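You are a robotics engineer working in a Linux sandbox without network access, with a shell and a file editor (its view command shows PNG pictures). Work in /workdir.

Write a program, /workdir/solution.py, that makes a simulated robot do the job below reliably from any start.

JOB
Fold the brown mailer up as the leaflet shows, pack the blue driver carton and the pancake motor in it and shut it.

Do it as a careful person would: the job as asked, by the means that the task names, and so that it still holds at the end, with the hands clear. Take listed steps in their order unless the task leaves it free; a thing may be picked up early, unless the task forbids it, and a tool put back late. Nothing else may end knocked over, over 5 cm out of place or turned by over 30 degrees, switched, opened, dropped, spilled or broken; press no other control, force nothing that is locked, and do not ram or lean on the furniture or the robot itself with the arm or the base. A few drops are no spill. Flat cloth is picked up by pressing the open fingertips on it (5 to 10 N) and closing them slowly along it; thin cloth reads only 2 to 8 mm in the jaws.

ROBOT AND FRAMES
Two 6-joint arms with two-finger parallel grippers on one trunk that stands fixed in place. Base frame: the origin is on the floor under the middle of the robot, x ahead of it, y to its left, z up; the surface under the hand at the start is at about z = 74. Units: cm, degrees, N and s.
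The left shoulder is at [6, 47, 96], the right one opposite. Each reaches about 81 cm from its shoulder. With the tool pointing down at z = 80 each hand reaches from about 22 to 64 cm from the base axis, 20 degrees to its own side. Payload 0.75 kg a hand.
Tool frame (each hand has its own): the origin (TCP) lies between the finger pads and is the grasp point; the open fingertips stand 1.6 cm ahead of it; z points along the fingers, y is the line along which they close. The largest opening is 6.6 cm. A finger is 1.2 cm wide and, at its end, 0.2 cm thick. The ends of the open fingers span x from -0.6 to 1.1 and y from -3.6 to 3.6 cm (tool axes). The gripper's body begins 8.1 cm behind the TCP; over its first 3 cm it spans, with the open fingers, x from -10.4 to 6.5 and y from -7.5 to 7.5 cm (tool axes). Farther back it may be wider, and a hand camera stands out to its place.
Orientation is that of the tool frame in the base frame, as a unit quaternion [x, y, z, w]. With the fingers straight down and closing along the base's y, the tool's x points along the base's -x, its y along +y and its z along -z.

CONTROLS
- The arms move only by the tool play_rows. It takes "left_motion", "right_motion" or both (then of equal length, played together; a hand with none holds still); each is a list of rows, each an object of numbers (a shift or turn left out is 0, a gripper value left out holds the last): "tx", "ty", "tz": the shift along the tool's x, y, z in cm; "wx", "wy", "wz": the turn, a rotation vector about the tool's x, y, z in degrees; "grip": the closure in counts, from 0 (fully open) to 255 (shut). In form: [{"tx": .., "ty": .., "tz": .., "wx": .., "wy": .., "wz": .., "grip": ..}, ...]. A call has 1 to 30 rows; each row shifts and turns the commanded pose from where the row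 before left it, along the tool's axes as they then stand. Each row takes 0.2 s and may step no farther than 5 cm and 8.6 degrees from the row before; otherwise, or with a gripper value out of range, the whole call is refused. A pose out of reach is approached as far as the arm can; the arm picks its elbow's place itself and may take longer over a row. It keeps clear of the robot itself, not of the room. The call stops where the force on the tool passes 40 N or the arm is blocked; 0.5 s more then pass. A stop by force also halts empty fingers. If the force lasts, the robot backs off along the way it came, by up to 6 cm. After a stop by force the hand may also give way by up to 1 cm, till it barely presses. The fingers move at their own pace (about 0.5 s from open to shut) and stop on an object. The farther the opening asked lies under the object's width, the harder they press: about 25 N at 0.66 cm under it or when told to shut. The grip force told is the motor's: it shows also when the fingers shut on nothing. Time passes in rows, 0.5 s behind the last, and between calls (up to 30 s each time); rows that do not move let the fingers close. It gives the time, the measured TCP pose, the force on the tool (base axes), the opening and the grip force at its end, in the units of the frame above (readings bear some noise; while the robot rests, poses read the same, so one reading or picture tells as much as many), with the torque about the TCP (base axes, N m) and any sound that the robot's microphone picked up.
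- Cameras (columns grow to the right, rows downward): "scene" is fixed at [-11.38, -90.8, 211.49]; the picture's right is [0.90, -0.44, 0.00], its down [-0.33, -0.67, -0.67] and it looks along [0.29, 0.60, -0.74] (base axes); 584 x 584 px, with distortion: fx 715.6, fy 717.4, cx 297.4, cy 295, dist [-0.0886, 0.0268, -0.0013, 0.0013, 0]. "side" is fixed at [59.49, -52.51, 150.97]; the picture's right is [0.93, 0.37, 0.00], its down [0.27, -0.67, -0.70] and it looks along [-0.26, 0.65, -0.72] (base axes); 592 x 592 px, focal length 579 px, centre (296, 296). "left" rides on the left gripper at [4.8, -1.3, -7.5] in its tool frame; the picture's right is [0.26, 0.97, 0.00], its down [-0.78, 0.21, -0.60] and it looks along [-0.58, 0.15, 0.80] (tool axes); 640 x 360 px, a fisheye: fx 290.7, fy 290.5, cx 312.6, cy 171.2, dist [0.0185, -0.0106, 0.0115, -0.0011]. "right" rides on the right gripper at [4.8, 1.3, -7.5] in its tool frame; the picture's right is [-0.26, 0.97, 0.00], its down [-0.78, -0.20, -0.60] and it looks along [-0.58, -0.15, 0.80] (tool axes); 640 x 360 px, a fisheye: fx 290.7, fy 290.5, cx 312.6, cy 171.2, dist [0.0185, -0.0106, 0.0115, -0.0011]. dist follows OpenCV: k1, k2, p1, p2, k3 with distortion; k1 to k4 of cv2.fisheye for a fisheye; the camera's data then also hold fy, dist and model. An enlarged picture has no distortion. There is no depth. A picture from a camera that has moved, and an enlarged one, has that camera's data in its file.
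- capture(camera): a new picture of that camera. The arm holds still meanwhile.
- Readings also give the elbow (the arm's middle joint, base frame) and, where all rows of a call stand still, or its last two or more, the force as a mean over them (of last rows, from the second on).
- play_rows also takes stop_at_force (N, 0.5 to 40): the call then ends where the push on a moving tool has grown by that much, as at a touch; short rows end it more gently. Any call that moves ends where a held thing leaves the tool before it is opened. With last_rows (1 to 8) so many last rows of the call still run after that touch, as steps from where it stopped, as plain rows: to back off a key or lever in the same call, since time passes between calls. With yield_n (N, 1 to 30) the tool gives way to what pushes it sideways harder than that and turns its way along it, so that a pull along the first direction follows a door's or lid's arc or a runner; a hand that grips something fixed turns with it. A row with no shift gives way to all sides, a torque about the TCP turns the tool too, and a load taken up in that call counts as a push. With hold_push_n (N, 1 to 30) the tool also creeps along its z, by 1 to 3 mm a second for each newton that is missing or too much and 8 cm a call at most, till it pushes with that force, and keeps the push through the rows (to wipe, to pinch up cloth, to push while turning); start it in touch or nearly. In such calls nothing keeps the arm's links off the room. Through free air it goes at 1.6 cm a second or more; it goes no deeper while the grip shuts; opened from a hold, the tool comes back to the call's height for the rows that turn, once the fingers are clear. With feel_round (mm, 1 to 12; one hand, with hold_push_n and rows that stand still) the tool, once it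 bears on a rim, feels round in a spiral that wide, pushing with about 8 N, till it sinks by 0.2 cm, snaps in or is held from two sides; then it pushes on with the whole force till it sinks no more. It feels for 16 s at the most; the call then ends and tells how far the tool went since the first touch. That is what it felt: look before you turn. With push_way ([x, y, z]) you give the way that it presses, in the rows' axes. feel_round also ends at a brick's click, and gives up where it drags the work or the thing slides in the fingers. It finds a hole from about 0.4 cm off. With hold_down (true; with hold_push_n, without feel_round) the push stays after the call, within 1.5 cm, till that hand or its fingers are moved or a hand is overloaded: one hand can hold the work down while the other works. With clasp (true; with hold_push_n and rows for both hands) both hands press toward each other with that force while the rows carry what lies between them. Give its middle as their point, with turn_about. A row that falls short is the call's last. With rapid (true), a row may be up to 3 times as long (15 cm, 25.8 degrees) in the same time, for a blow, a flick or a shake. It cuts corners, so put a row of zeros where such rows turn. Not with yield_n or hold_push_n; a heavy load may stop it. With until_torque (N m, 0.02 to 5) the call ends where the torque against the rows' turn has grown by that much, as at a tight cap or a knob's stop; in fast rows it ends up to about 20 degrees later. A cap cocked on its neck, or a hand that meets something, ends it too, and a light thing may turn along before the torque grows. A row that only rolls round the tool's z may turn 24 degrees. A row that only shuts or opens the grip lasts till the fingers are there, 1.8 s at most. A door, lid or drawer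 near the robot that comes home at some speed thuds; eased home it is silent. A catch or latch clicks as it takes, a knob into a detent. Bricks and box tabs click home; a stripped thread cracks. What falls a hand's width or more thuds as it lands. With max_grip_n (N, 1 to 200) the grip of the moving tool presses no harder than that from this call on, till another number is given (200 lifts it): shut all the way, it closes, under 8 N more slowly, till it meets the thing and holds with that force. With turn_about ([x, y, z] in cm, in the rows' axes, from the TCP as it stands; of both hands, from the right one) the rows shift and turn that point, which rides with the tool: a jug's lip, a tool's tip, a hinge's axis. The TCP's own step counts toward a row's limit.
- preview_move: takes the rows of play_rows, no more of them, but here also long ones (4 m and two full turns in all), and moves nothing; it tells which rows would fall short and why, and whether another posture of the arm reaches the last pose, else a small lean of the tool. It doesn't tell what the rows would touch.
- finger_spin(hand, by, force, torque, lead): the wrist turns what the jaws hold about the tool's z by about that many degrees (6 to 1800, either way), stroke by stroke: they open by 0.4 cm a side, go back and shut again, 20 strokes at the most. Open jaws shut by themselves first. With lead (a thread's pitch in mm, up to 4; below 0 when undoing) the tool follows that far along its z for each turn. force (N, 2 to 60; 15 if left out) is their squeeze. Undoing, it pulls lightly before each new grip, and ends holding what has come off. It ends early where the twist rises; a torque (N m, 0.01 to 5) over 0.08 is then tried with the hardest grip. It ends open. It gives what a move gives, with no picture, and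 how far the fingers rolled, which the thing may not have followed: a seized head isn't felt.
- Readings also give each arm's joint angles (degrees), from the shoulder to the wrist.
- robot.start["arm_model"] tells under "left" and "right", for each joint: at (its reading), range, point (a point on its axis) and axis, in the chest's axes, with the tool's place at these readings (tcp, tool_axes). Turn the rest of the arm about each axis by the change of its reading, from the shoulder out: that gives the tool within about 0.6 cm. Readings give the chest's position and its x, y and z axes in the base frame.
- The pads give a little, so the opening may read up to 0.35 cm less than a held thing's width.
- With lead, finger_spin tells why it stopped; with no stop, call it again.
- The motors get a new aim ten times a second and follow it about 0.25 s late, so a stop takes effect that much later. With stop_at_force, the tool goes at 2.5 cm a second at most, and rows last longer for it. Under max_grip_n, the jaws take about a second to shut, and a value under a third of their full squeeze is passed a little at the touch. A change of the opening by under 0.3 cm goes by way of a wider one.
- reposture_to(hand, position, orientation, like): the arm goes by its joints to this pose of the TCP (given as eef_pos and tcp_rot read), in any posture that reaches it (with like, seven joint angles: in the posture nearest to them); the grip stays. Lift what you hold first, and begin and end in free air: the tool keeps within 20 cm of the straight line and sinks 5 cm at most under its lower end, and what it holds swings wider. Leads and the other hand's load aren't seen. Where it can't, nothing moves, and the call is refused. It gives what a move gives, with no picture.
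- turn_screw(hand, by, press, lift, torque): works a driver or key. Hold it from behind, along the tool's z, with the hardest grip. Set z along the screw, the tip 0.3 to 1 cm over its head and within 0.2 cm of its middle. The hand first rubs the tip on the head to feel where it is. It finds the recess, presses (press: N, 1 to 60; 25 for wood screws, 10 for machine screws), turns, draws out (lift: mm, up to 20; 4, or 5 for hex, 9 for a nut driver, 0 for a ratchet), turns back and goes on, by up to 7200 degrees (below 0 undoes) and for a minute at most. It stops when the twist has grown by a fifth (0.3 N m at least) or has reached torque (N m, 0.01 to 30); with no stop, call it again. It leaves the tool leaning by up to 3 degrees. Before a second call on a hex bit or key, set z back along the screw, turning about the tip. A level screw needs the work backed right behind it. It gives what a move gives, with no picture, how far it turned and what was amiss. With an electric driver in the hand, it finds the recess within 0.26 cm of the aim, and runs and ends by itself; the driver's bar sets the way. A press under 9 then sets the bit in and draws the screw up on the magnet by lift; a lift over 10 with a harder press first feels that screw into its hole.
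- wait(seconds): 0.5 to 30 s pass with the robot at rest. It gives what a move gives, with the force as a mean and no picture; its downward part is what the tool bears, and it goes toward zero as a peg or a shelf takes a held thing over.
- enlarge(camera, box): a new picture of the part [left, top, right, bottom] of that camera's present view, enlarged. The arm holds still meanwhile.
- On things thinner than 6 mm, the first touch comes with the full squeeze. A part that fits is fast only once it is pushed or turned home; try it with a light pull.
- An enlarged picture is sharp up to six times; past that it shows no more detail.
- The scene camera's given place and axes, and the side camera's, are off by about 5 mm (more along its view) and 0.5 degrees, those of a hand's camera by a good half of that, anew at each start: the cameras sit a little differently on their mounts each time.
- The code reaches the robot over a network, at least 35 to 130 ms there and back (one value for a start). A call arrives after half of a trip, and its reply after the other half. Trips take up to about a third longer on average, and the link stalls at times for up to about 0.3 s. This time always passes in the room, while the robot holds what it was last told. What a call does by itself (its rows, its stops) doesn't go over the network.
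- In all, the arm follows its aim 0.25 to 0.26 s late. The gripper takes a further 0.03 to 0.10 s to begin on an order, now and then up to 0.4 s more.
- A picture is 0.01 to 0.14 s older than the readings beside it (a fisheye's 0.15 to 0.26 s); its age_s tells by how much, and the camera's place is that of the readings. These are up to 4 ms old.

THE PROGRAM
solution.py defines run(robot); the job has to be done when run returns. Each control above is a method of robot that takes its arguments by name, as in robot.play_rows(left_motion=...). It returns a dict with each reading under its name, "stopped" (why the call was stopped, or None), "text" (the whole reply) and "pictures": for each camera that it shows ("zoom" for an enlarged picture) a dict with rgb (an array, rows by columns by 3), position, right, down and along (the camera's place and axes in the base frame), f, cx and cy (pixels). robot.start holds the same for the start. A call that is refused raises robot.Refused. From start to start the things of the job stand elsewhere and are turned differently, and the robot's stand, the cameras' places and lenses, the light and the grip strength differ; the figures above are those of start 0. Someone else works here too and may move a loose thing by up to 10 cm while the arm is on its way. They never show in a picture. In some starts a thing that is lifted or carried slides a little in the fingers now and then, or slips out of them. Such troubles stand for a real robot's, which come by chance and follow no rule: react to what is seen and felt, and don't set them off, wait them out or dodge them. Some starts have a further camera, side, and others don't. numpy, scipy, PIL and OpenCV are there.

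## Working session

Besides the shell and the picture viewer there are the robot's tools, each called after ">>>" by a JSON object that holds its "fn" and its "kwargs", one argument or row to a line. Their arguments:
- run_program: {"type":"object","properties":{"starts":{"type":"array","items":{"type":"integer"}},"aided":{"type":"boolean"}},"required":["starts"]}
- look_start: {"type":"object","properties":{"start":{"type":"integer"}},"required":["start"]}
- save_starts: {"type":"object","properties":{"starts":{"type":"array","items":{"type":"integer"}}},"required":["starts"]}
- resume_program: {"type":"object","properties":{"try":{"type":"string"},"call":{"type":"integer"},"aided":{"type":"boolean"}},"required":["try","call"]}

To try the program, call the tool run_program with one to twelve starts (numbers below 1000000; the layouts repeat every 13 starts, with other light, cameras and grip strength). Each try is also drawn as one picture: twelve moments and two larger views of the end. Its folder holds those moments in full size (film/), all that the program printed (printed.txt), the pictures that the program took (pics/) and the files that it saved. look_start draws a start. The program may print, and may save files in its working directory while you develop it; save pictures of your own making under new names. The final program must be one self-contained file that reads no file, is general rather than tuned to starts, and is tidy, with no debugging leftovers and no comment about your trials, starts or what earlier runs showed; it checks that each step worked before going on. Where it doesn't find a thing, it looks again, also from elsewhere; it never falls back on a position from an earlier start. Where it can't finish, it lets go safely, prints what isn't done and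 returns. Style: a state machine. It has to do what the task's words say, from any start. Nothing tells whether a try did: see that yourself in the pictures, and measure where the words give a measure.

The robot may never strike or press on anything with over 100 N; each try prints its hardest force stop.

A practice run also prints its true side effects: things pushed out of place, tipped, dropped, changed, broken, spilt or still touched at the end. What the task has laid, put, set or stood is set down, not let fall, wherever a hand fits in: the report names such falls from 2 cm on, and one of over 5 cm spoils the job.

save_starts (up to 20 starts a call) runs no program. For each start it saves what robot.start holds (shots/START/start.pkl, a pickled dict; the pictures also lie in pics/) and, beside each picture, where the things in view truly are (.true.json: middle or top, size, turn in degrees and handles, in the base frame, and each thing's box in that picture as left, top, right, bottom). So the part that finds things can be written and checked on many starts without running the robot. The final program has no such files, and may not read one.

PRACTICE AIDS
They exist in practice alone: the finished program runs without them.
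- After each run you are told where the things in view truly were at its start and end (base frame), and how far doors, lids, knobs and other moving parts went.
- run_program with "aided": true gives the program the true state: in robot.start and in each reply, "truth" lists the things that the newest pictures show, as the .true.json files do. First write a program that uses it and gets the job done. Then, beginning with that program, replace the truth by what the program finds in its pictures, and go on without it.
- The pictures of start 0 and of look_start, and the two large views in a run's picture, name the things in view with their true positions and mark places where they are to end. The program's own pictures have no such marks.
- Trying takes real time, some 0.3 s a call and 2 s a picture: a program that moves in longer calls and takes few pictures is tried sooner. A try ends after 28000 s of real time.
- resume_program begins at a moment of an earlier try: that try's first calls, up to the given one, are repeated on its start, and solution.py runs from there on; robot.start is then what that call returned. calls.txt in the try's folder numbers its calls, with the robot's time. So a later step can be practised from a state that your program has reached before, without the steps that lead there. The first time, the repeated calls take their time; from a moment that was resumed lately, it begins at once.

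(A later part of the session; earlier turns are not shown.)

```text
truly, parts that move: brown mailer right front ear turns from 90 (shut) to 0 (open) degrees: -0 at the start, -30.3 to 156.9 on the way, 89.5 at the end; brown mailer right outer wall turns from 90 (shut) to 0 (open) degrees: -0 at the start, -0.1 to 91 on the way, 89.6 at the end; brown mailer right wall top turns from 90 (shut) to 0 (open) degrees: 0 at the start, -0.2 to 94.1 on the way, 92.3 at the end; brown mailer right inner wall turns from 90 (shut) to 0 (open) degrees: 0 at the start, 0 to 124.4 on the way, 87.1 at the end; brown mailer front wall turns from 90 (shut) to 0 (open) degrees: 0 at the start, 0 to 147.7 on the way, 85.3 at the end; brown mailer left inner wall turns from 90 (shut) to 0 (open) degrees: 0 at the start, 0 to 125.2 on the way, 86.3 at the end; brown mailer left wall top turns from 90 (shut) to 0 (open) degrees: 0 at the start, -0.3 to 94.9 on the way, 93 at the end; brown mailer left back ear turns from 90 (shut) to 0 (open) degrees: 0 at the start, -22.3 to 151.2 on the way, 89.5 at the end

start 16: the program ran to its end; ended at 1065 s after 389 calls; force stops 4, the hardest at 40 N; side effects: none; picture: runs/099_start16/film.png
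truly, at the start (base frame, cm): brown mailer middle [34.7, 8.8, 74.1], turned -60.0 degrees; blue driver carton middle [31.9, 43.7, 74.9], turned -14.0 degrees; brown mailer inside top [35.0, 9.0, 74.3], turned -60.0 degrees; pancake motor middle [43.7, -16.2, 74.9], turned -113.0 degrees; brown mailer left lid wing middle [44.9, 27.3, 74.1], turned to 0.0 degrees (shut 90.0, open 0.0); brown mailer left back ear middle [36.4, 23.7, 74.1], turned to 0.0 degrees (shut 90.0, open 0.0); brown mailer left inner wall middle [24.8, 26.1, 74.1], turned to 0.0 degrees (shut 90.0, open 0.0); brown mailer left wall top middle [26.5, 23.1, 74.1], turned to 0.0 degrees (shut 90.0, open 0.0); brown mailer left outer wall middle [28.2, 20.1, 74.1], turned to -0.0 degrees (shut 90.0, open 0.0); brown mailer lid middle [50.3, 17.6, 74.1], turned to -0.0 degrees (shut 90.0, open 0.0); brown mailer tuck flap middle [57.7, 21.8, 74.1], turned to -0.0 degrees (shut 90.0, open 0.0); brown mailer back wall middle [42.6, 13.2, 74.1], turned to -0.0 degrees (shut 90.0, open 0.0); module holder middle [9.5, -81.8, 74.4], turned -180.0 degrees; brown mailer left front ear middle [20.9, 14.9, 74.1], turned to -0.0 degrees (shut 90.0, open 0.0); brown mailer right lid wing middle [55.8, 8.1, 74.1], turned to 0.0 degrees (shut 90.0, open 0.0)
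truly, at the end (base frame, cm): brown mailer middle [38.4, 4.8, 74.1], turned -100.0 degrees; blue driver carton middle [31.9, 43.7, 74.9], turned -14.0 degrees; brown mailer inside top [38.8, 4.7, 74.3], turned -100.0 degrees; pancake motor middle [47.5, -34.4, 74.9], turned -112.0 degrees; brown mailer tuck flap middle [44.8, 3.7, 94.7], turned to 0.3 degrees (shut 90.0, open 0.0); brown mailer right lid wing middle [42.8, -7.2, 86.2], turned to 1.1 degrees (shut 90.0, open 0.0); brown mailer lid middle [44.7, 3.7, 86.2], turned to 3.3 degrees (shut 90.0, open 0.0); brown mailer right wall top middle [36.8, -4.6, 80.4], turned to 92.8 degrees (shut 90.0, open 0.0); brown mailer right front ear middle [33.4, -4.0, 77.3], turned to 89.5 degrees (shut 90.0, open 0.0); brown mailer right inner wall middle [36.9, -4.2, 77.3], turned to 86.6 degrees (shut 90.0, open 0.0); brown mailer right outer wall middle [36.8, -4.9, 77.3], turned to 89.5 degrees (shut 90.0, open 0.0); brown mailer right back ear middle [40.2, -5.2, 77.3], turned to 89.5 degrees (shut 90.0, open 0.0); brown mailer front wall middle [32.4, 5.8, 77.3], turned to 86.1 degrees (shut 90.0, open 0.0); brown mailer left lid wing middle [46.6, 14.6, 86.2], turned to 0.6 degrees (shut 90.0, open 0.0); brown mailer back wall middle [44.5, 3.8, 77.3], turned to 86.0 degrees (shut 90.0, open 0.0); brown mailer left inner wall middle [40.2, 15.4, 80.7], turned to 60.2 degrees (shut 90.0, open 0.0)
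truly, parts that move: brown mailer left lid wing turns from 90 (shut) to 0 (open) degrees: 0 at the start, 0 to 4.5 on the way, 0.6 at the end; brown mailer left back ear turns from 90 (shut) to 0 (open) degrees: 0 at the start, -30.6 to 149.1 on the way, 86 at the end; brown mailer left inner wall turns from 90 (shut) to 0 (open) degrees: 0 at the start, -0.1 to 101.5 on the way, 60.2 at the end; brown mailer left wall top turns from 90 (shut) to 0 (open) degrees: 0 at the start, -0.3 to 94.1 on the way, 49.8 at the end; brown mailer left outer wall turns from 90 (shut) to 0 (open) degrees: -0 at the start, -0.1 to 90.4 on the way, 51.5 at the end; brown mailer lid turns from 90 (shut) to 0 (open) degrees: -0 at the start, -0.7 to 16.5 on the way, 3.3 at the end; brown mailer tuck flap turns from 90 (shut) to 0 (open) degrees: -0 at the start, -0 to 0.5 on the way, 0.3 at the end; brown mailer back wall turns from 90 (shut) to 0 (open) degrees: -0 at the start, -0 to 149.1 on the way, 86 at the end

start 17: the program ran to its end; ended at 1125 s after 415 calls; force stops 0; side effects: none; picture: runs/099_start17/film.png
truly, at the start (base frame, cm): brown mailer middle [34.3, 14.2, 74.1], turned -115.0 degrees; blue driver carton middle [27.7, 45.6, 74.9], turned 10.0 degrees; brown mailer inside top [34.7, 14.0, 74.3], turned -115.0 degrees; pancake motor middle [36.5, -21.3, 74.9], turned -85.0 degrees; brown mailer left inner wall middle [42.7, 32.2, 74.1], turned to 0.0 degrees (shut 90.0, open 0.0); brown mailer left wall top middle [41.3, 29.1, 74.1], turned to 0.0 degrees (shut 90.0, open 0.0); brown mailer left front ear middle [31.3, 28.9, 74.1], turned to -0.0 degrees (shut 90.0, open 0.0); brown mailer left outer wall middle [39.8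, 25.9, 74.1], turned to -0.0 degrees (shut 90.0, open 0.0); brown mailer right outer wall middle [28.8, 2.4, 74.1], turned to -0.0 degrees (shut 90.0, open 0.0); brown mailer right wall top middle [27.3, -0.8, 74.1], turned to 0.0 degrees (shut 90.0, open 0.0); brown mailer right inner wall middle [25.9, -3.9, 74.1], turned to 0.0 degrees (shut 90.0, open 0.0); brown mailer right back ear middle [37.3, -0.6, 74.1], turned to 0.0 degrees (shut 90.0, open 0.0); brown mailer left back ear middle [47.5, 21.4, 74.1], turned to 0.0 degrees (shut 90.0, open 0.0); brown mailer right front ear middle [21.1, 6.9, 74.1], turned to -0.0 degrees (shut 90.0, open 0.0); brown mailer front wall middle [26.1, 18.0, 74.1], turned to 0.0 degrees (shut 90.0, open 0.0); brown mailer back wall middle [42.5, 10.3, 74.1], turned to -0.0 degrees (shut 90.0, open 0.0)
truly, at the end (base frame, cm): brown mailer middle [32.6, 3.3, 74.1], turned -91.0 degrees; blue driver carton middle [32.2, 6.6, 75.2], turned 179.0 degrees; brown mailer inside top [33.0, 3.3, 74.3], turned -91.0 degrees; pancake motor middle [32.5, 0.0, 75.2], turned 96.0 degrees; brown mailer left wall top middle [32.8, 12.8, 80.4], turned to 92.3 degrees (shut 90.0, open 0.0); brown mailer right wall top middle [32.4, -6.2, 80.4], turned to 92.4 degrees (shut 90.0, open 0.0); brown mailer left front ear middle [29.2, 12.8, 77.4], turned to 89.5 degrees (shut 90.0, open 0.0); brown mailer right front ear middle [28.9, -6.2, 77.4], turned to 89.5 degrees (shut 90.0, open 0.0); brown mailer left lid wing middle [32.8, 11.9, 77.9], turned to 90.8 degrees (shut 90.0, open 0.0); brown mailer right lid wing middle [32.5, -5.2, 77.9], turned to 95.2 degrees (shut 90.0, open 0.0); brown mailer left outer wall middle [32.8, 13.1, 77.3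], turned to 89.6 degrees (shut 90.0, open 0.0); brown mailer right outer wall middle [32.4, -6.6, 77.3], turned to 89.6 degrees (shut 90.0, open 0.0); brown mailer left inner wall middle [32.8, 12.4, 77.3], turned to 87.0 degrees (shut 90.0, open 0.0); brown mailer right inner wall middle [32.5, -5.9, 77.3], turned to 86.9 degrees (shut 90.0, open 0.0); brown mailer left back ear middle [36.0, 12.7, 77.1], turned to 89.5 degrees (shut 90.0, open 0.0); brown mailer lid middle [32.6, 3.3, 80.2], turned to 91.1 degrees (shut 90.0, open 0.0)
truly, parts that move: brown mailer left inner wall turns from 90 (shut) to 0 (open) degrees: 0 at the start, 0 to 124.2 on the way, 87 at the end; brown mailer left wall top turns from 90 (shut) to 0 (open) degrees: 0 at the start, -0.4 to 94.2 on the way, 92.3 at the end; brown mailer left front ear turns from 90 (shut) to 0 (open) degrees: -0 at the start, -29.7 to 150.3 on the way, 89.5 at the end; brown mailer left outer wall turns from 90 (shut) to 0 (open) degrees: -0 at the start, -0.1 to 91 on the way, 89.6 at the end; brown mailer right outer wall turns from 90 (shut) to 0 (open) degrees: -0 at the start, -0.1 to 90.7 on the way, 89.6 at the end; brown mailer right wall top turns from 90 (shut) to 0 (open) degrees: 0 at the start, -0.3 to 94.7 on the way, 92.4 at the end; brown mailer right inner wall turns from 90 (shut) to 0 (open) degrees: 0 at the start, 0 to 125.8 on the way, 86.9 at the end; brown mailer right back ear turns from 90 (shut) to 0 (open) degrees: 0 at the start, -18.5 to 153.5 on the way, 89.5 at the end

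start 18: the program ran to its end; ended at 1125 s after 429 calls; force stops 0; side effects: none; picture: runs/099_start18/film.png
truly, at the start (base frame, cm): brown mailer middle [35.7, 7.8, 74.1], turned -67.0 degrees; blue driver carton middle [40.0, 30.7, 74.9], turned 13.0 degrees; brown mailer inside top [36.1, 8.0, 74.3], turned -67.0 degrees; pancake motor middle [46.7, -20.7, 74.9], turned -82.0 degrees; brown mailer right front ear middle [32.1, -6.8, 74.1], turned to -0.0 degrees (shut 90.0, open 0.0); brown mailer right wall top middle [42.0, -7.4, 74.1], turned to 0.0 degrees (shut 90.0, open 0.0); brown mailer right outer wall middle [40.7, -4.2, 74.1], turned to -0.0 degrees (shut 90.0, open 0.0); brown mailer right inner wall middle [43.3, -10.6, 74.1], turned to 0.0 degrees (shut 90.0, open 0.0); brown mailer left lid wing middle [48.1, 24.9, 74.1], turned to 0.0 degrees (shut 90.0, open 0.0); brown mailer left back ear middle [39.3, 22.5, 74.1], turned to 0.0 degrees (shut 90.0, open 0.0); brown mailer front wall middle [27.4, 4.4, 74.1], turned to 0.0 degrees (shut 90.0, open 0.0); brown mailer right back ear middle [48.6, 0.1, 74.1], turned to 0.0 degrees (shut 90.0, open 0.0); brown mailer left wall top middle [29.4, 23.1, 74.1], turned to 0.0 degrees (shut 90.0, open 0.0); brown mailer left inner wall middle [28.1, 26.2, 74.1], turned to 0.0 degrees (shut 90.0, open 0.0); brown mailer left outer wall middle [30.7, 19.9, 74.1], turned to -0.0 degrees (shut 90.0, open 0.0); brown mailer lid middle [52.3, 14.7, 74.1], turned to -0.0 degrees (shut 90.0, open 0.0)
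truly, at the end (base frame, cm): brown mailer middle [32.9, 2.8, 74.1], turned -91.0 degrees; blue driver carton middle [32.6, 6.1, 75.2], turned 178.0 degrees; brown mailer inside top [33.3, 2.8, 74.3], turned -91.0 degrees; brown mailer right wall top middle [32.7, -6.7, 80.4], turned to 91.9 degrees (shut 90.0, open 0.0); brown mailer left wall top middle [33.0, 12.3, 80.4], turned to 92.2 degrees (shut 90.0, open 0.0); brown mailer right front ear middle [29.3, -6.6, 77.3], turned to 89.6 degrees (shut 90.0, open 0.0); brown mailer right lid wing middle [32.8, -5.7, 77.9], turned to 94.3 degrees (shut 90.0, open 0.0); brown mailer left front ear middle [29.7, 12.4, 77.3], turned to 89.5 degrees (shut 90.0, open 0.0); brown mailer left lid wing middle [33.1, 11.4, 77.9], turned to 93.1 degrees (shut 90.0, open 0.0); brown mailer right outer wall middle [32.7, -7.0, 77.3], turned to 89.6 degrees (shut 90.0, open 0.0); brown mailer left outer wall middle [33.1, 12.7, 77.3], turned to 89.6 degrees (shut 90.0, open 0.0); brown mailer right inner wall middle [32.7, -6.3, 77.3], turned to 87.4 degrees (shut 90.0, open 0.0); brown mailer left inner wall middle [33.0, 12.0, 77.3], turned to 87.2 degrees (shut 90.0, open 0.0); brown mailer lid middle [32.9, 2.8, 80.2], turned to 91.1 degrees (shut 90.0, open 0.0); brown mailer right back ear middle [35.9, -6.7, 77.1], turned to 89.5 degrees (shut 90.0, open 0.0); brown mailer left back ear middle [36.3, 12.3, 77.1], turned to 89.5 degrees (shut 90.0, open 0.0)
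truly, parts that move: brown mailer right front ear turns from 90 (shut) to 0 (open) degrees: -0 at the start, -44 to 155.6 on the way, 89.6 at the end; brown mailer right wall top turns from 90 (shut) to 0 (open) degrees: 0 at the start, -0.3 to 94.2 on the way, 91.9 at the end; brown mailer right outer wall turns from 90 (shut) to 0 (open) degrees: -0 at the start, -0.1 to 90.5 on the way, 89.6 at the end; brown mailer right inner wall turns from 90 (shut) to 0 (open) degrees: 0 at the start, 0 to 124.4 on the way, 87.4 at the end; brown mailer left lid wing turns from 90 (shut) to 0 (open) degrees: 0 at the start, -1 to 159.1 on the way, 93.1 at the end; brown mailer left back ear turns from 90 (shut) to 0 (open) degrees: 0 at the start, -19.4 to 149.9 on the way, 89.5 at the end; brown mailer front wall turns from 90 (shut) to 0 (open) degrees: 0 at the start, 0 to 151 on the way, 87.7 at the end; brown mailer right back ear turns from 90 (shut) to 0 (open) degrees: 0 at the start, -19.4 to 153.1 on the way, 89.5 at the end

start 19: the program ran to its end; ended at 1054 s after 401 calls; force stops 0; side effects: none; picture: runs/099_start19/film.png
truly, at the start (base frame, cm): brown mailer middle [31.0, 6.8, 74.1], turned -86.0 degrees; blue driver carton middle [45.3, 41.7, 74.9], turned -26.0 degrees; brown mailer inside top [31.4, 6.8, 74.3], turned -86.0 degrees; pancake motor middle [29.5, -22.6, 74.9], turned -91.0 degrees; brown mailer right outer wall middle [32.0, -6.2, 74.1], turned to -0.0 degrees (shut 90.0, open 0.0); brown mailer right back ear middle [40.8, -4.6, 74.1], turned to 0.0 degrees (shut 90.0, open 0.0); brown mailer right wall top middle [32.3, -9.7, 74.1], turned to 0.0 degrees (shut 90.0, open 0.0); brown mailer right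 inner wall middle [32.5, -13.1, 74.1], turned to 0.0 degrees (shut 90.0, open 0.0); brown mailer right front ear middle [23.0, -6.0, 74.1], turned to -0.0 degrees (shut 90.0, open 0.0); brown mailer back wall middle [40.0, 7.5, 74.1], turned to -0.0 degrees (shut 90.0, open 0.0); brown mailer front wall middle [22.0, 6.1, 74.1], turned to 0.0 degrees (shut 90.0, open 0.0); brown mailer right lid wing middle [49.8, -2.9, 74.1], turned to 0.0 degrees (shut 90.0, open 0.0); brown mailer lid middle [48.9, 8.1, 74.1], turned to -0.0 degrees (shut 90.0, open 0.0); brown mailer left back ear middle [39.0, 19.5, 74.1], turned to 0.0 degrees (shut 90.0, open 0.0); brown mailer left outer wall middle [30.0, 19.7, 74.1], turned to -0.0 degrees (shut 90.0, open 0.0); brown mailer left wall top middle [29.8, 23.2, 74.1], turned to 0.0 degrees (shut 90.0, open 0.0)
truly, at the end (base frame, cm): brown mailer middle [32.1, 2.2, 74.1], turned -92.0 degrees; blue driver carton middle [32.0, 5.4, 75.2], turned 179.0 degrees; brown mailer inside top [32.5, 2.2, 74.3], turned -92.0 degrees; pancake motor middle [32.1, -1.3, 75.2], turned 87.0 degrees; brown mailer right wall top middle [31.8, -7.3, 80.4], turned to 91.9 degrees (shut 90.0, open 0.0); brown mailer left wall top middle [32.5, 11.7, 80.4], turned to 92.7 degrees (shut 90.0, open 0.0); brown mailer right front ear middle [28.3, -7.2, 77.3], turned to 89.5 degrees (shut 90.0, open 0.0); brown mailer left front ear middle [29.0, 11.8, 77.3], turned to 89.5 degrees (shut 90.0, open 0.0); brown mailer right lid wing middle [31.9, -6.4, 77.9], turned to 93.5 degrees (shut 90.0, open 0.0); brown mailer left lid wing middle [32.5, 10.7, 77.9], turned to 94.5 degrees (shut 90.0, open 0.0); brown mailer right outer wall middle [31.8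, -7.7, 77.3], turned to 89.6 degrees (shut 90.0, open 0.0); brown mailer left outer wall middle [32.5, 12.0, 77.3], turned to 89.6 degrees (shut 90.0, open 0.0); brown mailer right inner wall middle [31.8, -7.0, 77.3], turned to 87.4 degrees (shut 90.0, open 0.0); brown mailer left inner wall middle [32.5, 11.3, 77.3], turned to 86.7 degrees (shut 90.0, open 0.0); brown mailer lid middle [32.2, 2.2, 80.2], turned to 91.4 degrees (shut 90.0, open 0.0); brown mailer right back ear middle [35.0, -7.5, 77.1], turned to 89.5 degrees (shut 90.0, open 0.0)
truly, parts that move: brown mailer right outer wall turns from 90 (shut) to 0 (open) degrees: -0 at the start, -0.1 to 90.6 on the way, 89.6 at the end; brown mailer right back ear turns from 90 (shut) to 0 (open) degrees: 0 at the start, -25.3 to 152.1 on the way, 89.5 at the end; brown mailer right wall top turns from 90 (shut) to 0 (open) degrees: 0 at the start, -0.2 to 94.1 on the way, 91.9 at the end; brown mailer right inner wall turns from 90 (shut) to 0 (open) degrees: 0 at the start, 0 to 126.2 on the way, 87.4 at the end; brown mailer right front ear turns from 90 (shut) to 0 (open) degrees: -0 at the start, -35 to 156.3 on the way, 89.5 at the end; brown mailer back wall turns from 90 (shut) to 0 (open) degrees: -0 at the start, -0 to 147.1 on the way, 90.9 at the end; brown mailer front wall turns from 90 (shut) to 0 (open) degrees: 0 at the start, 0 to 148.7 on the way, 86.4 at the end; brown mailer right lid wing turns from 90 (shut) to 0 (open) degrees: 0 at the start, 0 to 159.9 on the way, 93.5 at the end

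start 20: the program ran to its end; ended at 1096 s after 407 calls; force stops 0; side effects: none; picture: runs/099_start20/film.png
truly, at the start (base frame, cm): brown mailer middle [30.1, 9.2, 74.1], turned -80.0 degrees; blue driver carton middle [46.9, 43.0, 74.9], turned -20.0 degrees; brown mailer inside top [30.5, 9.3, 74.3], turned -80.0 degrees; pancake motor middle [35.3, -25.2, 74.9], turned -84.0 degrees; brown mailer left lid wing middle [45.8, 23.3, 74.1], turned to 0.0 degrees (shut 90.0, open 0.0); brown mailer right outer wall middle [32.4, -3.6, 74.1], turned to -0.0 degrees (shut 90.0, open 0.0); brown mailer right front ear middle [23.5, -4.3, 74.1], turned to -0.0 degrees (shut 90.0, open 0.0); brown mailer right wall top middle [33.0, -7.0, 74.1], turned to 0.0 degrees (shut 90.0, open 0.0); brown mailer left back ear middle [36.7, 22.7, 74.1], turned to 0.0 degrees (shut 90.0, open 0.0); brown mailer right inner wall middle [33.7, -10.4, 74.1], turned to 0.0 degrees (shut 90.0, open 0.0); brown mailer left inner wall middle [26.5, 28.8, 74.1], turned to 0.0 degrees (shut 90.0, open 0.0); brown mailer right back ear middle [41.0, -1.1, 74.1], turned to 0.0 degrees (shut 90.0, open 0.0); brown mailer front wall middle [21.2, 7.6, 74.1], turned to 0.0 degrees (shut 90.0, open 0.0); brown mailer left wall top middle [27.2, 25.4, 74.1], turned to 0.0 degrees (shut 90.0, open 0.0); brown mailer left outer wall middle [27.8, 22.0, 74.1], turned to -0.0 degrees (shut 90.0, open 0.0); brown mailer back wall middle [39.0, 10.8, 74.1], turned to -0.0 degrees (shut 90.0, open 0.0)
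truly, at the end (base frame, cm): brown mailer middle [33.0, 2.5, 74.1], turned -91.0 degrees; blue driver carton middle [32.7, 5.8, 75.2], turned 179.0 degrees; brown mailer inside top [33.4, 2.5, 74.3], turned -91.0 degrees; pancake motor middle [33.0, -0.3, 75.2], turned 98.0 degrees; brown mailer right wall top middle [32.8, -7.0, 80.4], turned to 91.9 degrees (shut 90.0, open 0.0); brown mailer left wall top middle [33.3, 12.1, 80.4], turned to 92.6 degrees (shut 90.0, open 0.0); brown mailer right front ear middle [29.4, -6.9, 77.3], turned to 89.5 degrees (shut 90.0, open 0.0); brown mailer left front ear middle [29.8, 12.1, 77.3], turned to 89.5 degrees (shut 90.0, open 0.0); brown mailer right lid wing middle [32.9, -6.0, 77.9], turned to 93.6 degrees (shut 90.0, open 0.0); brown mailer left lid wing middle [33.3, 11.1, 77.9], turned to 93.7 degrees (shut 90.0, open 0.0); brown mailer right outer wall middle [32.8, -7.3, 77.3], turned to 89.6 degrees (shut 90.0, open 0.0); brown mailer left outer wall middle [33.3, 12.4, 77.3], turned to 89.6 degrees (shut 90.0, open 0.0); brown mailer right inner wall middle [32.8, -6.6, 77.3], turned to 87.5 degrees (shut 90.0, open 0.0); brown mailer left inner wall middle [33.3, 11.7, 77.3], turned to 86.7 degrees (shut 90.0, open 0.0); brown mailer lid middle [33.1, 2.5, 80.2], turned to 91.2 degrees (shut 90.0, open 0.0); brown mailer right back ear middle [36.0, -7.1, 77.1], turned to 89.5 degrees (shut 90.0, open 0.0)
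truly, parts that move: brown mailer left lid wing turns from 90 (shut) to 0 (open) degrees: 0 at the start, 0 to 160.9 on the way, 93.7 at the end; brown mailer right outer wall turns from 90 (shut) to 0 (open) degrees: -0 at the start, -0.1 to 90.5 on the way, 89.6 at the end; brown mailer right front ear turns from 90 (shut) to 0 (open) degrees: -0 at the start, -35.3 to 154.3 on the way, 89.5 at the end; brown mailer right wall top turns from 90 (shut) to 0 (open) degrees: 0 at the start, -0.2 to 94.1 on the way, 91.9 at the end; brown mailer left back ear turns from 90 (shut) to 0 (open) degrees: 0 at the start, -27 to 151.4 on the way, 89.5 at the end; brown mailer right inner wall turns from 90 (shut) to 0 (open) degrees: 0 at the start, 0 to 125.4 on the way, 87.5 at the end; brown mailer left inner wall turns from 90 (shut) to 0 (open) degrees: 0 at the start, 0 to 127.3 on the way, 86.7 at the end; brown mailer right back ear turns from 90 (shut) to 0 (open) degrees: 0 at the start, -27 to 152.8 on the way, 89.5 at the end

start 21: the program ran to its end; ended at 1086 s after 420 calls; force stops 0; side effects: none; picture: runs/099_start21/film.png
truly, at the start (base frame, cm): brown mailer middle [36.7, 10.2, 74.1], turned -70.0 degrees; blue driver carton middle [34.6, 44.5, 74.9], turned 2.0 degrees; brown mailer inside top [37.1, 10.4, 74.3], turned -70.0 degrees; pancake motor middle [28.2, -18.1, 74.9], turned -72.0 degrees; brown mailer right front ear middle [32.5, -4.2, 74.1], turned to -0.0 degrees (shut 90.0, open 0.0); brown mailer front wall middle [28.2, 7.1, 74.1], turned to 0.0 degrees (shut 90.0, open 0.0); brown mailer right outer wall middle [41.2, -2.0, 74.1], turned to 0.0 degrees (shut 90.0, open 0.0); brown mailer right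 wall top middle [42.4, -5.2, 74.2], turned to -0.0 degrees (shut 90.0, open 0.0); brown mailer left inner wall middle [29.8, 28.9, 74.1], turned to 0.0 degrees (shut 90.0, open 0.0); brown mailer left back ear middle [40.9, 24.7, 74.1], turned to 0.0 degrees (shut 90.0, open 0.0); brown mailer right inner wall middle [43.6, -8.4, 74.2], turned to 0.0 degrees (shut 90.0, open 0.0); brown mailer left wall top middle [31.0, 25.7, 74.1], turned to -0.0 degrees (shut 90.0, open 0.0); brown mailer left lid wing middle [49.8, 26.8, 74.2], turned to 0.0 degrees (shut 90.0, open 0.0); brown mailer left outer wall middle [32.2, 22.4, 74.1], turned to -0.0 degrees (shut 90.0, open 0.0); brown mailer right back ear middle [49.3, 2.0, 74.2], turned to 0.0 degrees (shut 90.0, open 0.0); brown mailer left front ear middle [24.1, 18.5, 74.1], turned to -0.0 degrees (shut 90.0, open 0.0)
truly, at the end (base frame, cm): brown mailer middle [32.2, 2.4, 74.1], turned -92.0 degrees; blue driver carton middle [32.1, 6.2, 75.2], turned 177.0 degrees; brown mailer inside top [32.6, 2.4, 74.3], turned -92.0 degrees; pancake motor middle [31.4, -0.8, 75.2], turned 104.0 degrees; brown mailer right wall top middle [31.9, -7.1, 80.4], turned to 91.2 degrees (shut 90.0, open 0.0); brown mailer left wall top middle [32.6, 12.0, 80.4], turned to 91.7 degrees (shut 90.0, open 0.0); brown mailer right front ear middle [28.4, -6.9, 77.4], turned to 89.5 degrees (shut 90.0, open 0.0); brown mailer right lid wing middle [32.0, -6.1, 77.9], turned to 92.9 degrees (shut 90.0, open 0.0); brown mailer left front ear middle [29.0, 12.1, 77.4], turned to 89.5 degrees (shut 90.0, open 0.0); brown mailer right outer wall middle [31.9, -7.4, 77.3], turned to 89.6 degrees (shut 90.0, open 0.0); brown mailer left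 lid wing middle [32.6, 11.0, 77.9], turned to 93.4 degrees (shut 90.0, open 0.0); brown mailer right inner wall middle [31.9, -6.7, 77.3], turned to 88.1 degrees (shut 90.0, open 0.0); brown mailer left outer wall middle [32.6, 12.3, 77.3], turned to 89.6 degrees (shut 90.0, open 0.0); brown mailer left inner wall middle [32.6, 11.6, 77.3], turned to 87.6 degrees (shut 90.0, open 0.0); brown mailer lid middle [32.3, 2.4, 80.2], turned to 91.3 degrees (shut 90.0, open 0.0); brown mailer right back ear middle [35.1, -7.2, 77.1], turned to 89.5 degrees (shut 90.0, open 0.0)
truly, parts that move: brown mailer right front ear turns from 90 (shut) to 0 (open) degrees: -0 at the start, -30.1 to 156.6 on the way, 89.5 at the end; brown mailer front wall turns from 90 (shut) to 0 (open) degrees: 0 at the start, 0 to 147.6 on the way, 85.1 at the end; brown mailer right outer wall turns from 90 (shut) to 0 (open) degrees: 0 at the start, -0.1 to 91.1 on the way, 89.6 at the end; brown mailer right wall top turns from 90 (shut) to 0 (open) degrees: -0 at the start, -0.2 to 93.9 on the way, 91.2 at the end; brown mailer left inner wall turns from 90 (shut) to 0 (open) degrees: 0 at the start, 0 to 123.6 on the way, 87.6 at the end; brown mailer left back ear turns from 90 (shut) to 0 (open) degrees: 0 at the start, -18.7 to 151.3 on the way, 89.5 at the end; brown mailer right inner wall turns from 90 (shut) to 0 (open) degrees: 0 at the start, 0 to 124.9 on the way, 88.1 at the end; brown mailer left wall top turns from 90 (shut) to 0 (open) degrees: -0 at the start, -0.3 to 94.1 on the way, 91.7 at the end

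start 22: the program ran to its end; ended at 971 s after 372 calls; force stops 0; side effects: none; picture: runs/099_start22/film.png
truly, at the start (base frame, cm): brown mailer middle [32.9, 8.7, 74.1], turned -107.0 degrees; blue driver carton middle [37.6, 45.6, 74.9], turned 7.0 degrees; brown mailer inside top [33.2, 8.6, 74.3], turned -107.0 degrees; pancake motor middle [47.2, -21.2, 74.9], turned -110.0 degrees; brown mailer right back ear middle [37.7, -5.5, 74.1], turned to 0.0 degrees (shut 90.0, open 0.0); brown mailer right outer wall middle [29.0, -3.7, 74.1], turned to -0.0 degrees (shut 90.0, open 0.0); brown mailer right wall top middle [27.9, -7.0, 74.1], turned to 0.0 degrees (shut 90.0, open 0.0); brown mailer right inner wall middle [26.9, -10.3, 74.1], turned to 0.0 degrees (shut 90.0, open 0.0); brown mailer right lid wing middle [46.7, -7.2, 74.1], turned to 0.0 degrees (shut 90.0, open 0.0); brown mailer back wall middle [41.5, 6.0, 74.1], turned to -0.0 degrees (shut 90.0, open 0.0); brown mailer right front ear middle [20.7, -0.1, 74.1], turned to -0.0 degrees (shut 90.0, open 0.0); brown mailer lid middle [50.0, 3.3, 74.1], turned to -0.0 degrees (shut 90.0, open 0.0); brown mailer front wall middle [24.3, 11.5, 74.1], turned to 0.0 degrees (shut 90.0, open 0.0); brown mailer left inner wall middle [38.9, 27.7, 74.1], turned to 0.0 degrees (shut 90.0, open 0.0); brown mailer left wall top middle [37.8, 24.5, 74.1], turned to 0.0 degrees (shut 90.0, open 0.0); brown mailer tuck flap middle [58.1, 0.8, 74.1], turned to -0.0 degrees (shut 90.0, open 0.0)
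truly, at the end (base frame, cm): brown mailer middle [32.7, 2.8, 74.1], turned -92.0 degrees; blue driver carton middle [32.2, 6.2, 75.2], turned 177.0 degrees; brown mailer inside top [33.1, 2.8, 74.3], turned -92.0 degrees; pancake motor middle [31.8, -0.7, 75.2], turned 68.0 degrees; brown mailer left wall top middle [33.1, 12.3, 80.4], turned to 92.3 degrees (shut 90.0, open 0.0); brown mailer right wall top middle [32.3, -6.7, 80.4], turned to 92.2 degrees (shut 90.0, open 0.0); brown mailer left front ear middle [29.6, 12.4, 77.4], turned to 89.5 degrees (shut 90.0, open 0.0); brown mailer left lid wing middle [33.1, 11.3, 77.9], turned to 93.2 degrees (shut 90.0, open 0.0); brown mailer left outer wall middle [33.1, 12.6, 77.3], turned to 89.6 degrees (shut 90.0, open 0.0); brown mailer right front ear middle [28.8, -6.6, 77.4], turned to 89.5 degrees (shut 90.0, open 0.0); brown mailer left inner wall middle [33.1, 11.9, 77.3], turned to 87.0 degrees (shut 90.0, open 0.0); brown mailer right lid wing middle [32.5, -5.8, 77.9], turned to 93.5 degrees (shut 90.0, open 0.0); brown mailer right outer wall middle [32.3, -7.1, 77.3], turned to 89.6 degrees (shut 90.0, open 0.0); brown mailer right inner wall middle [32.4, -6.4, 77.3], turned to 87.2 degrees (shut 90.0, open 0.0); brown mailer lid middle [32.8, 2.8, 80.2], turned to 91.4 degrees (shut 90.0, open 0.0); brown mailer left back ear middle [36.3, 12.2, 77.1], turned to 89.5 degrees (shut 90.0, open 0.0)
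truly, parts that move: brown mailer right back ear turns from 90 (shut) to 0 (open) degrees: 0 at the start, -21.9 to 152.7 on the way, 89.5 at the end; brown mailer right outer wall turns from 90 (shut) to 0 (open) degrees: -0 at the start, -0.1 to 90.8 on the way, 89.6 at the end; brown mailer right wall top turns from 90 (shut) to 0 (open) degrees: 0 at the start, -0.3 to 94.2 on the way, 92.2 at the end; brown mailer right inner wall turns from 90 (shut) to 0 (open) degrees: 0 at the start, 0 to 124.9 on the way, 87.2 at the end; brown mailer right lid wing turns from 90 (shut) to 0 (open) degrees: 0 at the start, 0 to 165.5 on the way, 93.5 at the end; brown mailer back wall turns from 90 (shut) to 0 (open) degrees: -0 at the start, -0 to 145.8 on the way, 90.9 at the end; brown mailer right front ear turns from 90 (shut) to 0 (open) degrees: -0 at the start, -27.9 to 154.8 on the way, 89.5 at the end; brown mailer lid turns from 90 (shut) to 0 (open) degrees: -0 at the start, -0.5 to 91.5 on the way, 91.4 at the end

start 23: the program ran to its end; ended at 1045 s after 384 calls; force stops 0; side effects: none; picture: runs/099_start23/film.png
truly, at the start (base frame, cm): brown mailer middle [31.0, 8.4, 74.1], turned -83.0 degrees; blue driver carton middle [25.1, 45.2, 74.9], turned -5.0 degrees; brown mailer inside top [31.4, 8.5, 74.3], turned -83.0 degrees; pancake motor middle [30.9, -25.5, 74.9], turned -61.0 degrees; brown mailer right outer wall middle [32.5, -4.5, 74.1], turned to -0.0 degrees (shut 90.0, open 0.0); brown mailer left inner wall middle [28.7, 28.2, 74.1], turned to 0.0 degrees (shut 90.0, open 0.0); brown mailer right front ear middle [23.5, -4.6, 74.1], turned to -0.0 degrees (shut 90.0, open 0.0); brown mailer right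 wall top middle [32.9, -7.9, 74.1], turned to 0.0 degrees (shut 90.0, open 0.0); brown mailer right inner wall middle [33.3, -11.4, 74.1], turned to 0.0 degrees (shut 90.0, open 0.0); brown mailer left wall top middle [29.1, 24.8, 74.1], turned to 0.0 degrees (shut 90.0, open 0.0); brown mailer left back ear middle [38.4, 21.5, 74.1], turned to 0.0 degrees (shut 90.0, open 0.0); brown mailer left outer wall middle [29.5, 21.3, 74.1], turned to -0.0 degrees (shut 90.0, open 0.0); brown mailer right back ear middle [41.3, -2.6, 74.1], turned to 0.0 degrees (shut 90.0, open 0.0); brown mailer front wall middle [22.0, 7.4, 74.1], turned to 0.0 degrees (shut 90.0, open 0.0); brown mailer left lid wing middle [47.6, 21.5, 74.1], turned to 0.0 degrees (shut 90.0, open 0.0); brown mailer left front ear middle [20.7, 19.4, 74.1], turned to -0.0 degrees (shut 90.0, open 0.0)
truly, at the end (base frame, cm): brown mailer middle [32.8, 3.2, 74.1], turned -90.0 degrees; blue driver carton middle [32.8, 6.5, 75.2], turned 180.0 degrees; brown mailer inside top [33.2, 3.1, 74.3], turned -90.0 degrees; brown mailer right wall top middle [32.7, -6.4, 80.4], turned to 93.0 degrees (shut 90.0, open 0.0); brown mailer left wall top middle [32.9, 12.7, 80.4], turned to 92.3 degrees (shut 90.0, open 0.0); brown mailer right front ear middle [29.2, -6.3, 77.3], turned to 89.5 degrees (shut 90.0, open 0.0); brown mailer left front ear middle [29.4, 12.7, 77.3], turned to 89.5 degrees (shut 90.0, open 0.0); brown mailer right lid wing middle [32.8, -5.4, 77.9], turned to 93.1 degrees (shut 90.0, open 0.0); brown mailer left lid wing middle [32.9, 11.7, 77.9], turned to 94.2 degrees (shut 90.0, open 0.0); brown mailer right outer wall middle [32.7, -6.7, 77.3], turned to 89.6 degrees (shut 90.0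, open 0.0); brown mailer left outer wall middle [32.9, 13.0, 77.3], turned to 89.6 degrees (shut 90.0, open 0.0); brown mailer right inner wall middle [32.7, -6.0, 77.3], turned to 86.3 degrees (shut 90.0, open 0.0); brown mailer left inner wall middle [32.9, 12.3, 77.3], turned to 87.1 degrees (shut 90.0, open 0.0); brown mailer right back ear middle [35.9, -6.4, 77.1], turned to 89.5 degrees (shut 90.0, open 0.0); brown mailer lid middle [32.8, 3.2, 80.2], turned to 91.1 degrees (shut 90.0, open 0.0); brown mailer left back ear middle [36.1, 12.6, 77.1], turned to 89.5 degrees (shut 90.0, open 0.0)
truly, parts that move: brown mailer right outer wall turns from 90 (shut) to 0 (open) degrees: -0 at the start, -0.1 to 90.6 on the way, 89.6 at the end; brown mailer left inner wall turns from 90 (shut) to 0 (open) degrees: 0 at the start, 0 to 125.6 on the way, 87.1 at the end; brown mailer right front ear turns from 90 (shut) to 0 (open) degrees: -0 at the start, -32.1 to 156.5 on the way, 89.5 at the end; brown mailer right wall top turns from 90 (shut) to 0 (open) degrees: 0 at the start, -0.3 to 94.9 on the way, 93 at the end; brown mailer right inner wall turns from 90 (shut) to 0 (open) degrees: 0 at the start, 0 to 126.1 on the way, 86.3 at the end; brown mailer left wall top turns from 90 (shut) to 0 (open) degrees: 0 at the start, -0.3 to 94.2 on the way, 92.3 at the end; brown mailer left back ear turns from 90 (shut) to 0 (open) degrees: 0 at the start, -24.7 to 151.4 on the way, 89.5 at the end; brown mailer left outer wall turns from 90 (shut) to 0 (open) degrees: -0 at the start, -0.1 to 90.4 on the way, 89.6 at the end

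start 25: the program ran to its end; ended at 1054 s after 382 calls; force stops 0; side effects: none; picture: runs/099_start25/film.png
truly, at the start (base frame, cm): brown mailer middle [34.0, 8.1, 74.1], turned -111.0 degrees; blue driver carton middle [34.6, 42.7, 74.9], turned -46.0 degrees; brown mailer inside top [34.4, 8.0, 74.3], turned -111.0 degrees; pancake motor middle [32.8, -19.6, 74.9], turned -107.0 degrees; brown mailer right outer wall middle [29.5, -4.0, 74.1], turned to -0.0 degrees (shut 90.0, open 0.0); brown mailer right wall top middle [28.2, -7.3, 74.1], turned to 0.0 degrees (shut 90.0, open 0.0); brown mailer right inner wall middle [27.0, -10.5, 74.1], turned to 0.0 degrees (shut 90.0, open 0.0); brown mailer right front ear middle [21.4, -0.1, 74.1], turned to -0.0 degrees (shut 90.0, open 0.0); brown mailer right back ear middle [38.1, -6.3, 74.1], turned to 0.0 degrees (shut 90.0, open 0.0); brown mailer front wall middle [25.6, 11.3, 74.1], turned to 0.0 degrees (shut 90.0, open 0.0); brown mailer left inner wall middle [41.0, 26.8, 74.1], turned to 0.0 degrees (shut 90.0, open 0.0); brown mailer back wall middle [42.5, 4.9, 74.1], turned to -0.0 degrees (shut 90.0, open 0.0); brown mailer left wall top middle [39.8, 23.6, 74.1], turned to 0.0 degrees (shut 90.0, open 0.0); brown mailer left outer wall middle [38.6, 20.3, 74.1], turned to -0.0 degrees (shut 90.0, open 0.0); brown mailer right lid wing middle [47.0, -8.5, 74.1], turned to 0.0 degrees (shut 90.0, open 0.0); brown mailer left front ear middle [30.0, 22.6, 74.1], turned to -0.0 degrees (shut 90.0, open 0.0)
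truly, at the end (base frame, cm): brown mailer middle [32.3, 2.8, 74.1], turned -91.0 degrees; blue driver carton middle [31.9, 6.0, 75.2], turned 179.0 degrees; brown mailer inside top [32.7, 2.8, 74.3], turned -91.0 degrees; brown mailer left wall top middle [32.4, 12.3, 80.4], turned to 91.6 degrees (shut 90.0, open 0.0); brown mailer right wall top middle [32.2, -6.8, 80.4], turned to 91.8 degrees (shut 90.0, open 0.0); brown mailer left front ear middle [28.8, 12.3, 77.4], turned to 89.5 degrees (shut 90.0, open 0.0); brown mailer right front ear middle [28.6, -6.7, 77.4], turned to 89.5 degrees (shut 90.0, open 0.0); brown mailer left lid wing middle [32.4, 11.3, 77.9], turned to 94.0 degrees (shut 90.0, open 0.0); brown mailer right lid wing middle [32.2, -5.8, 77.9], turned to 93.3 degrees (shut 90.0, open 0.0); brown mailer left outer wall middle [32.4, 12.6, 77.3], turned to 89.6 degrees (shut 90.0, open 0.0); brown mailer right outer wall middle [32.2, -7.1, 77.3], turned to 89.6 degrees (shut 90.0, open 0.0); brown mailer left inner wall middle [32.4, 11.9, 77.3], turned to 87.8 degrees (shut 90.0, open 0.0); brown mailer right inner wall middle [32.2, -6.4, 77.3], turned to 87.6 degrees (shut 90.0, open 0.0); brown mailer lid middle [32.3, 2.8, 80.2], turned to 91.1 degrees (shut 90.0, open 0.0); brown mailer left back ear middle [35.6, 12.2, 77.1], turned to 89.5 degrees (shut 90.0, open 0.0); brown mailer right back ear middle [35.4, -6.8, 77.1], turned to 89.5 degrees (shut 90.0, open 0.0)
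truly, parts that move: brown mailer right outer wall turns from 90 (shut) to 0 (open) degrees: -0 at the start, -0.1 to 90.9 on the way, 89.6 at the end; brown mailer right wall top turns from 90 (shut) to 0 (open) degrees: 0 at the start, -0.3 to 94.1 on the way, 91.8 at the end; brown mailer right inner wall turns from 90 (shut) to 0 (open) degrees: 0 at the start, -0.1 to 124.7 on the way, 87.6 at the end; brown mailer right front ear turns from 90 (shut) to 0 (open) degrees: -0 at the start, -29.8 to 155.8 on the way, 89.5 at the end; brown mailer right back ear turns from 90 (shut) to 0 (open) degrees: 0 at the start, -18.6 to 152.8 on the way, 89.5 at the end; brown mailer front wall turns from 90 (shut) to 0 (open) degrees: 0 at the start, 0 to 147.6 on the way, 85.1 at the end; brown mailer left inner wall turns from 90 (shut) to 0 (open) degrees: 0 at the start, 0 to 124.4 on the way, 87.8 at the end; brown mailer back wall turns from 90 (shut) to 0 (open) degrees: -0 at the start, -0 to 144.5 on the way, 91.2 at the end
```

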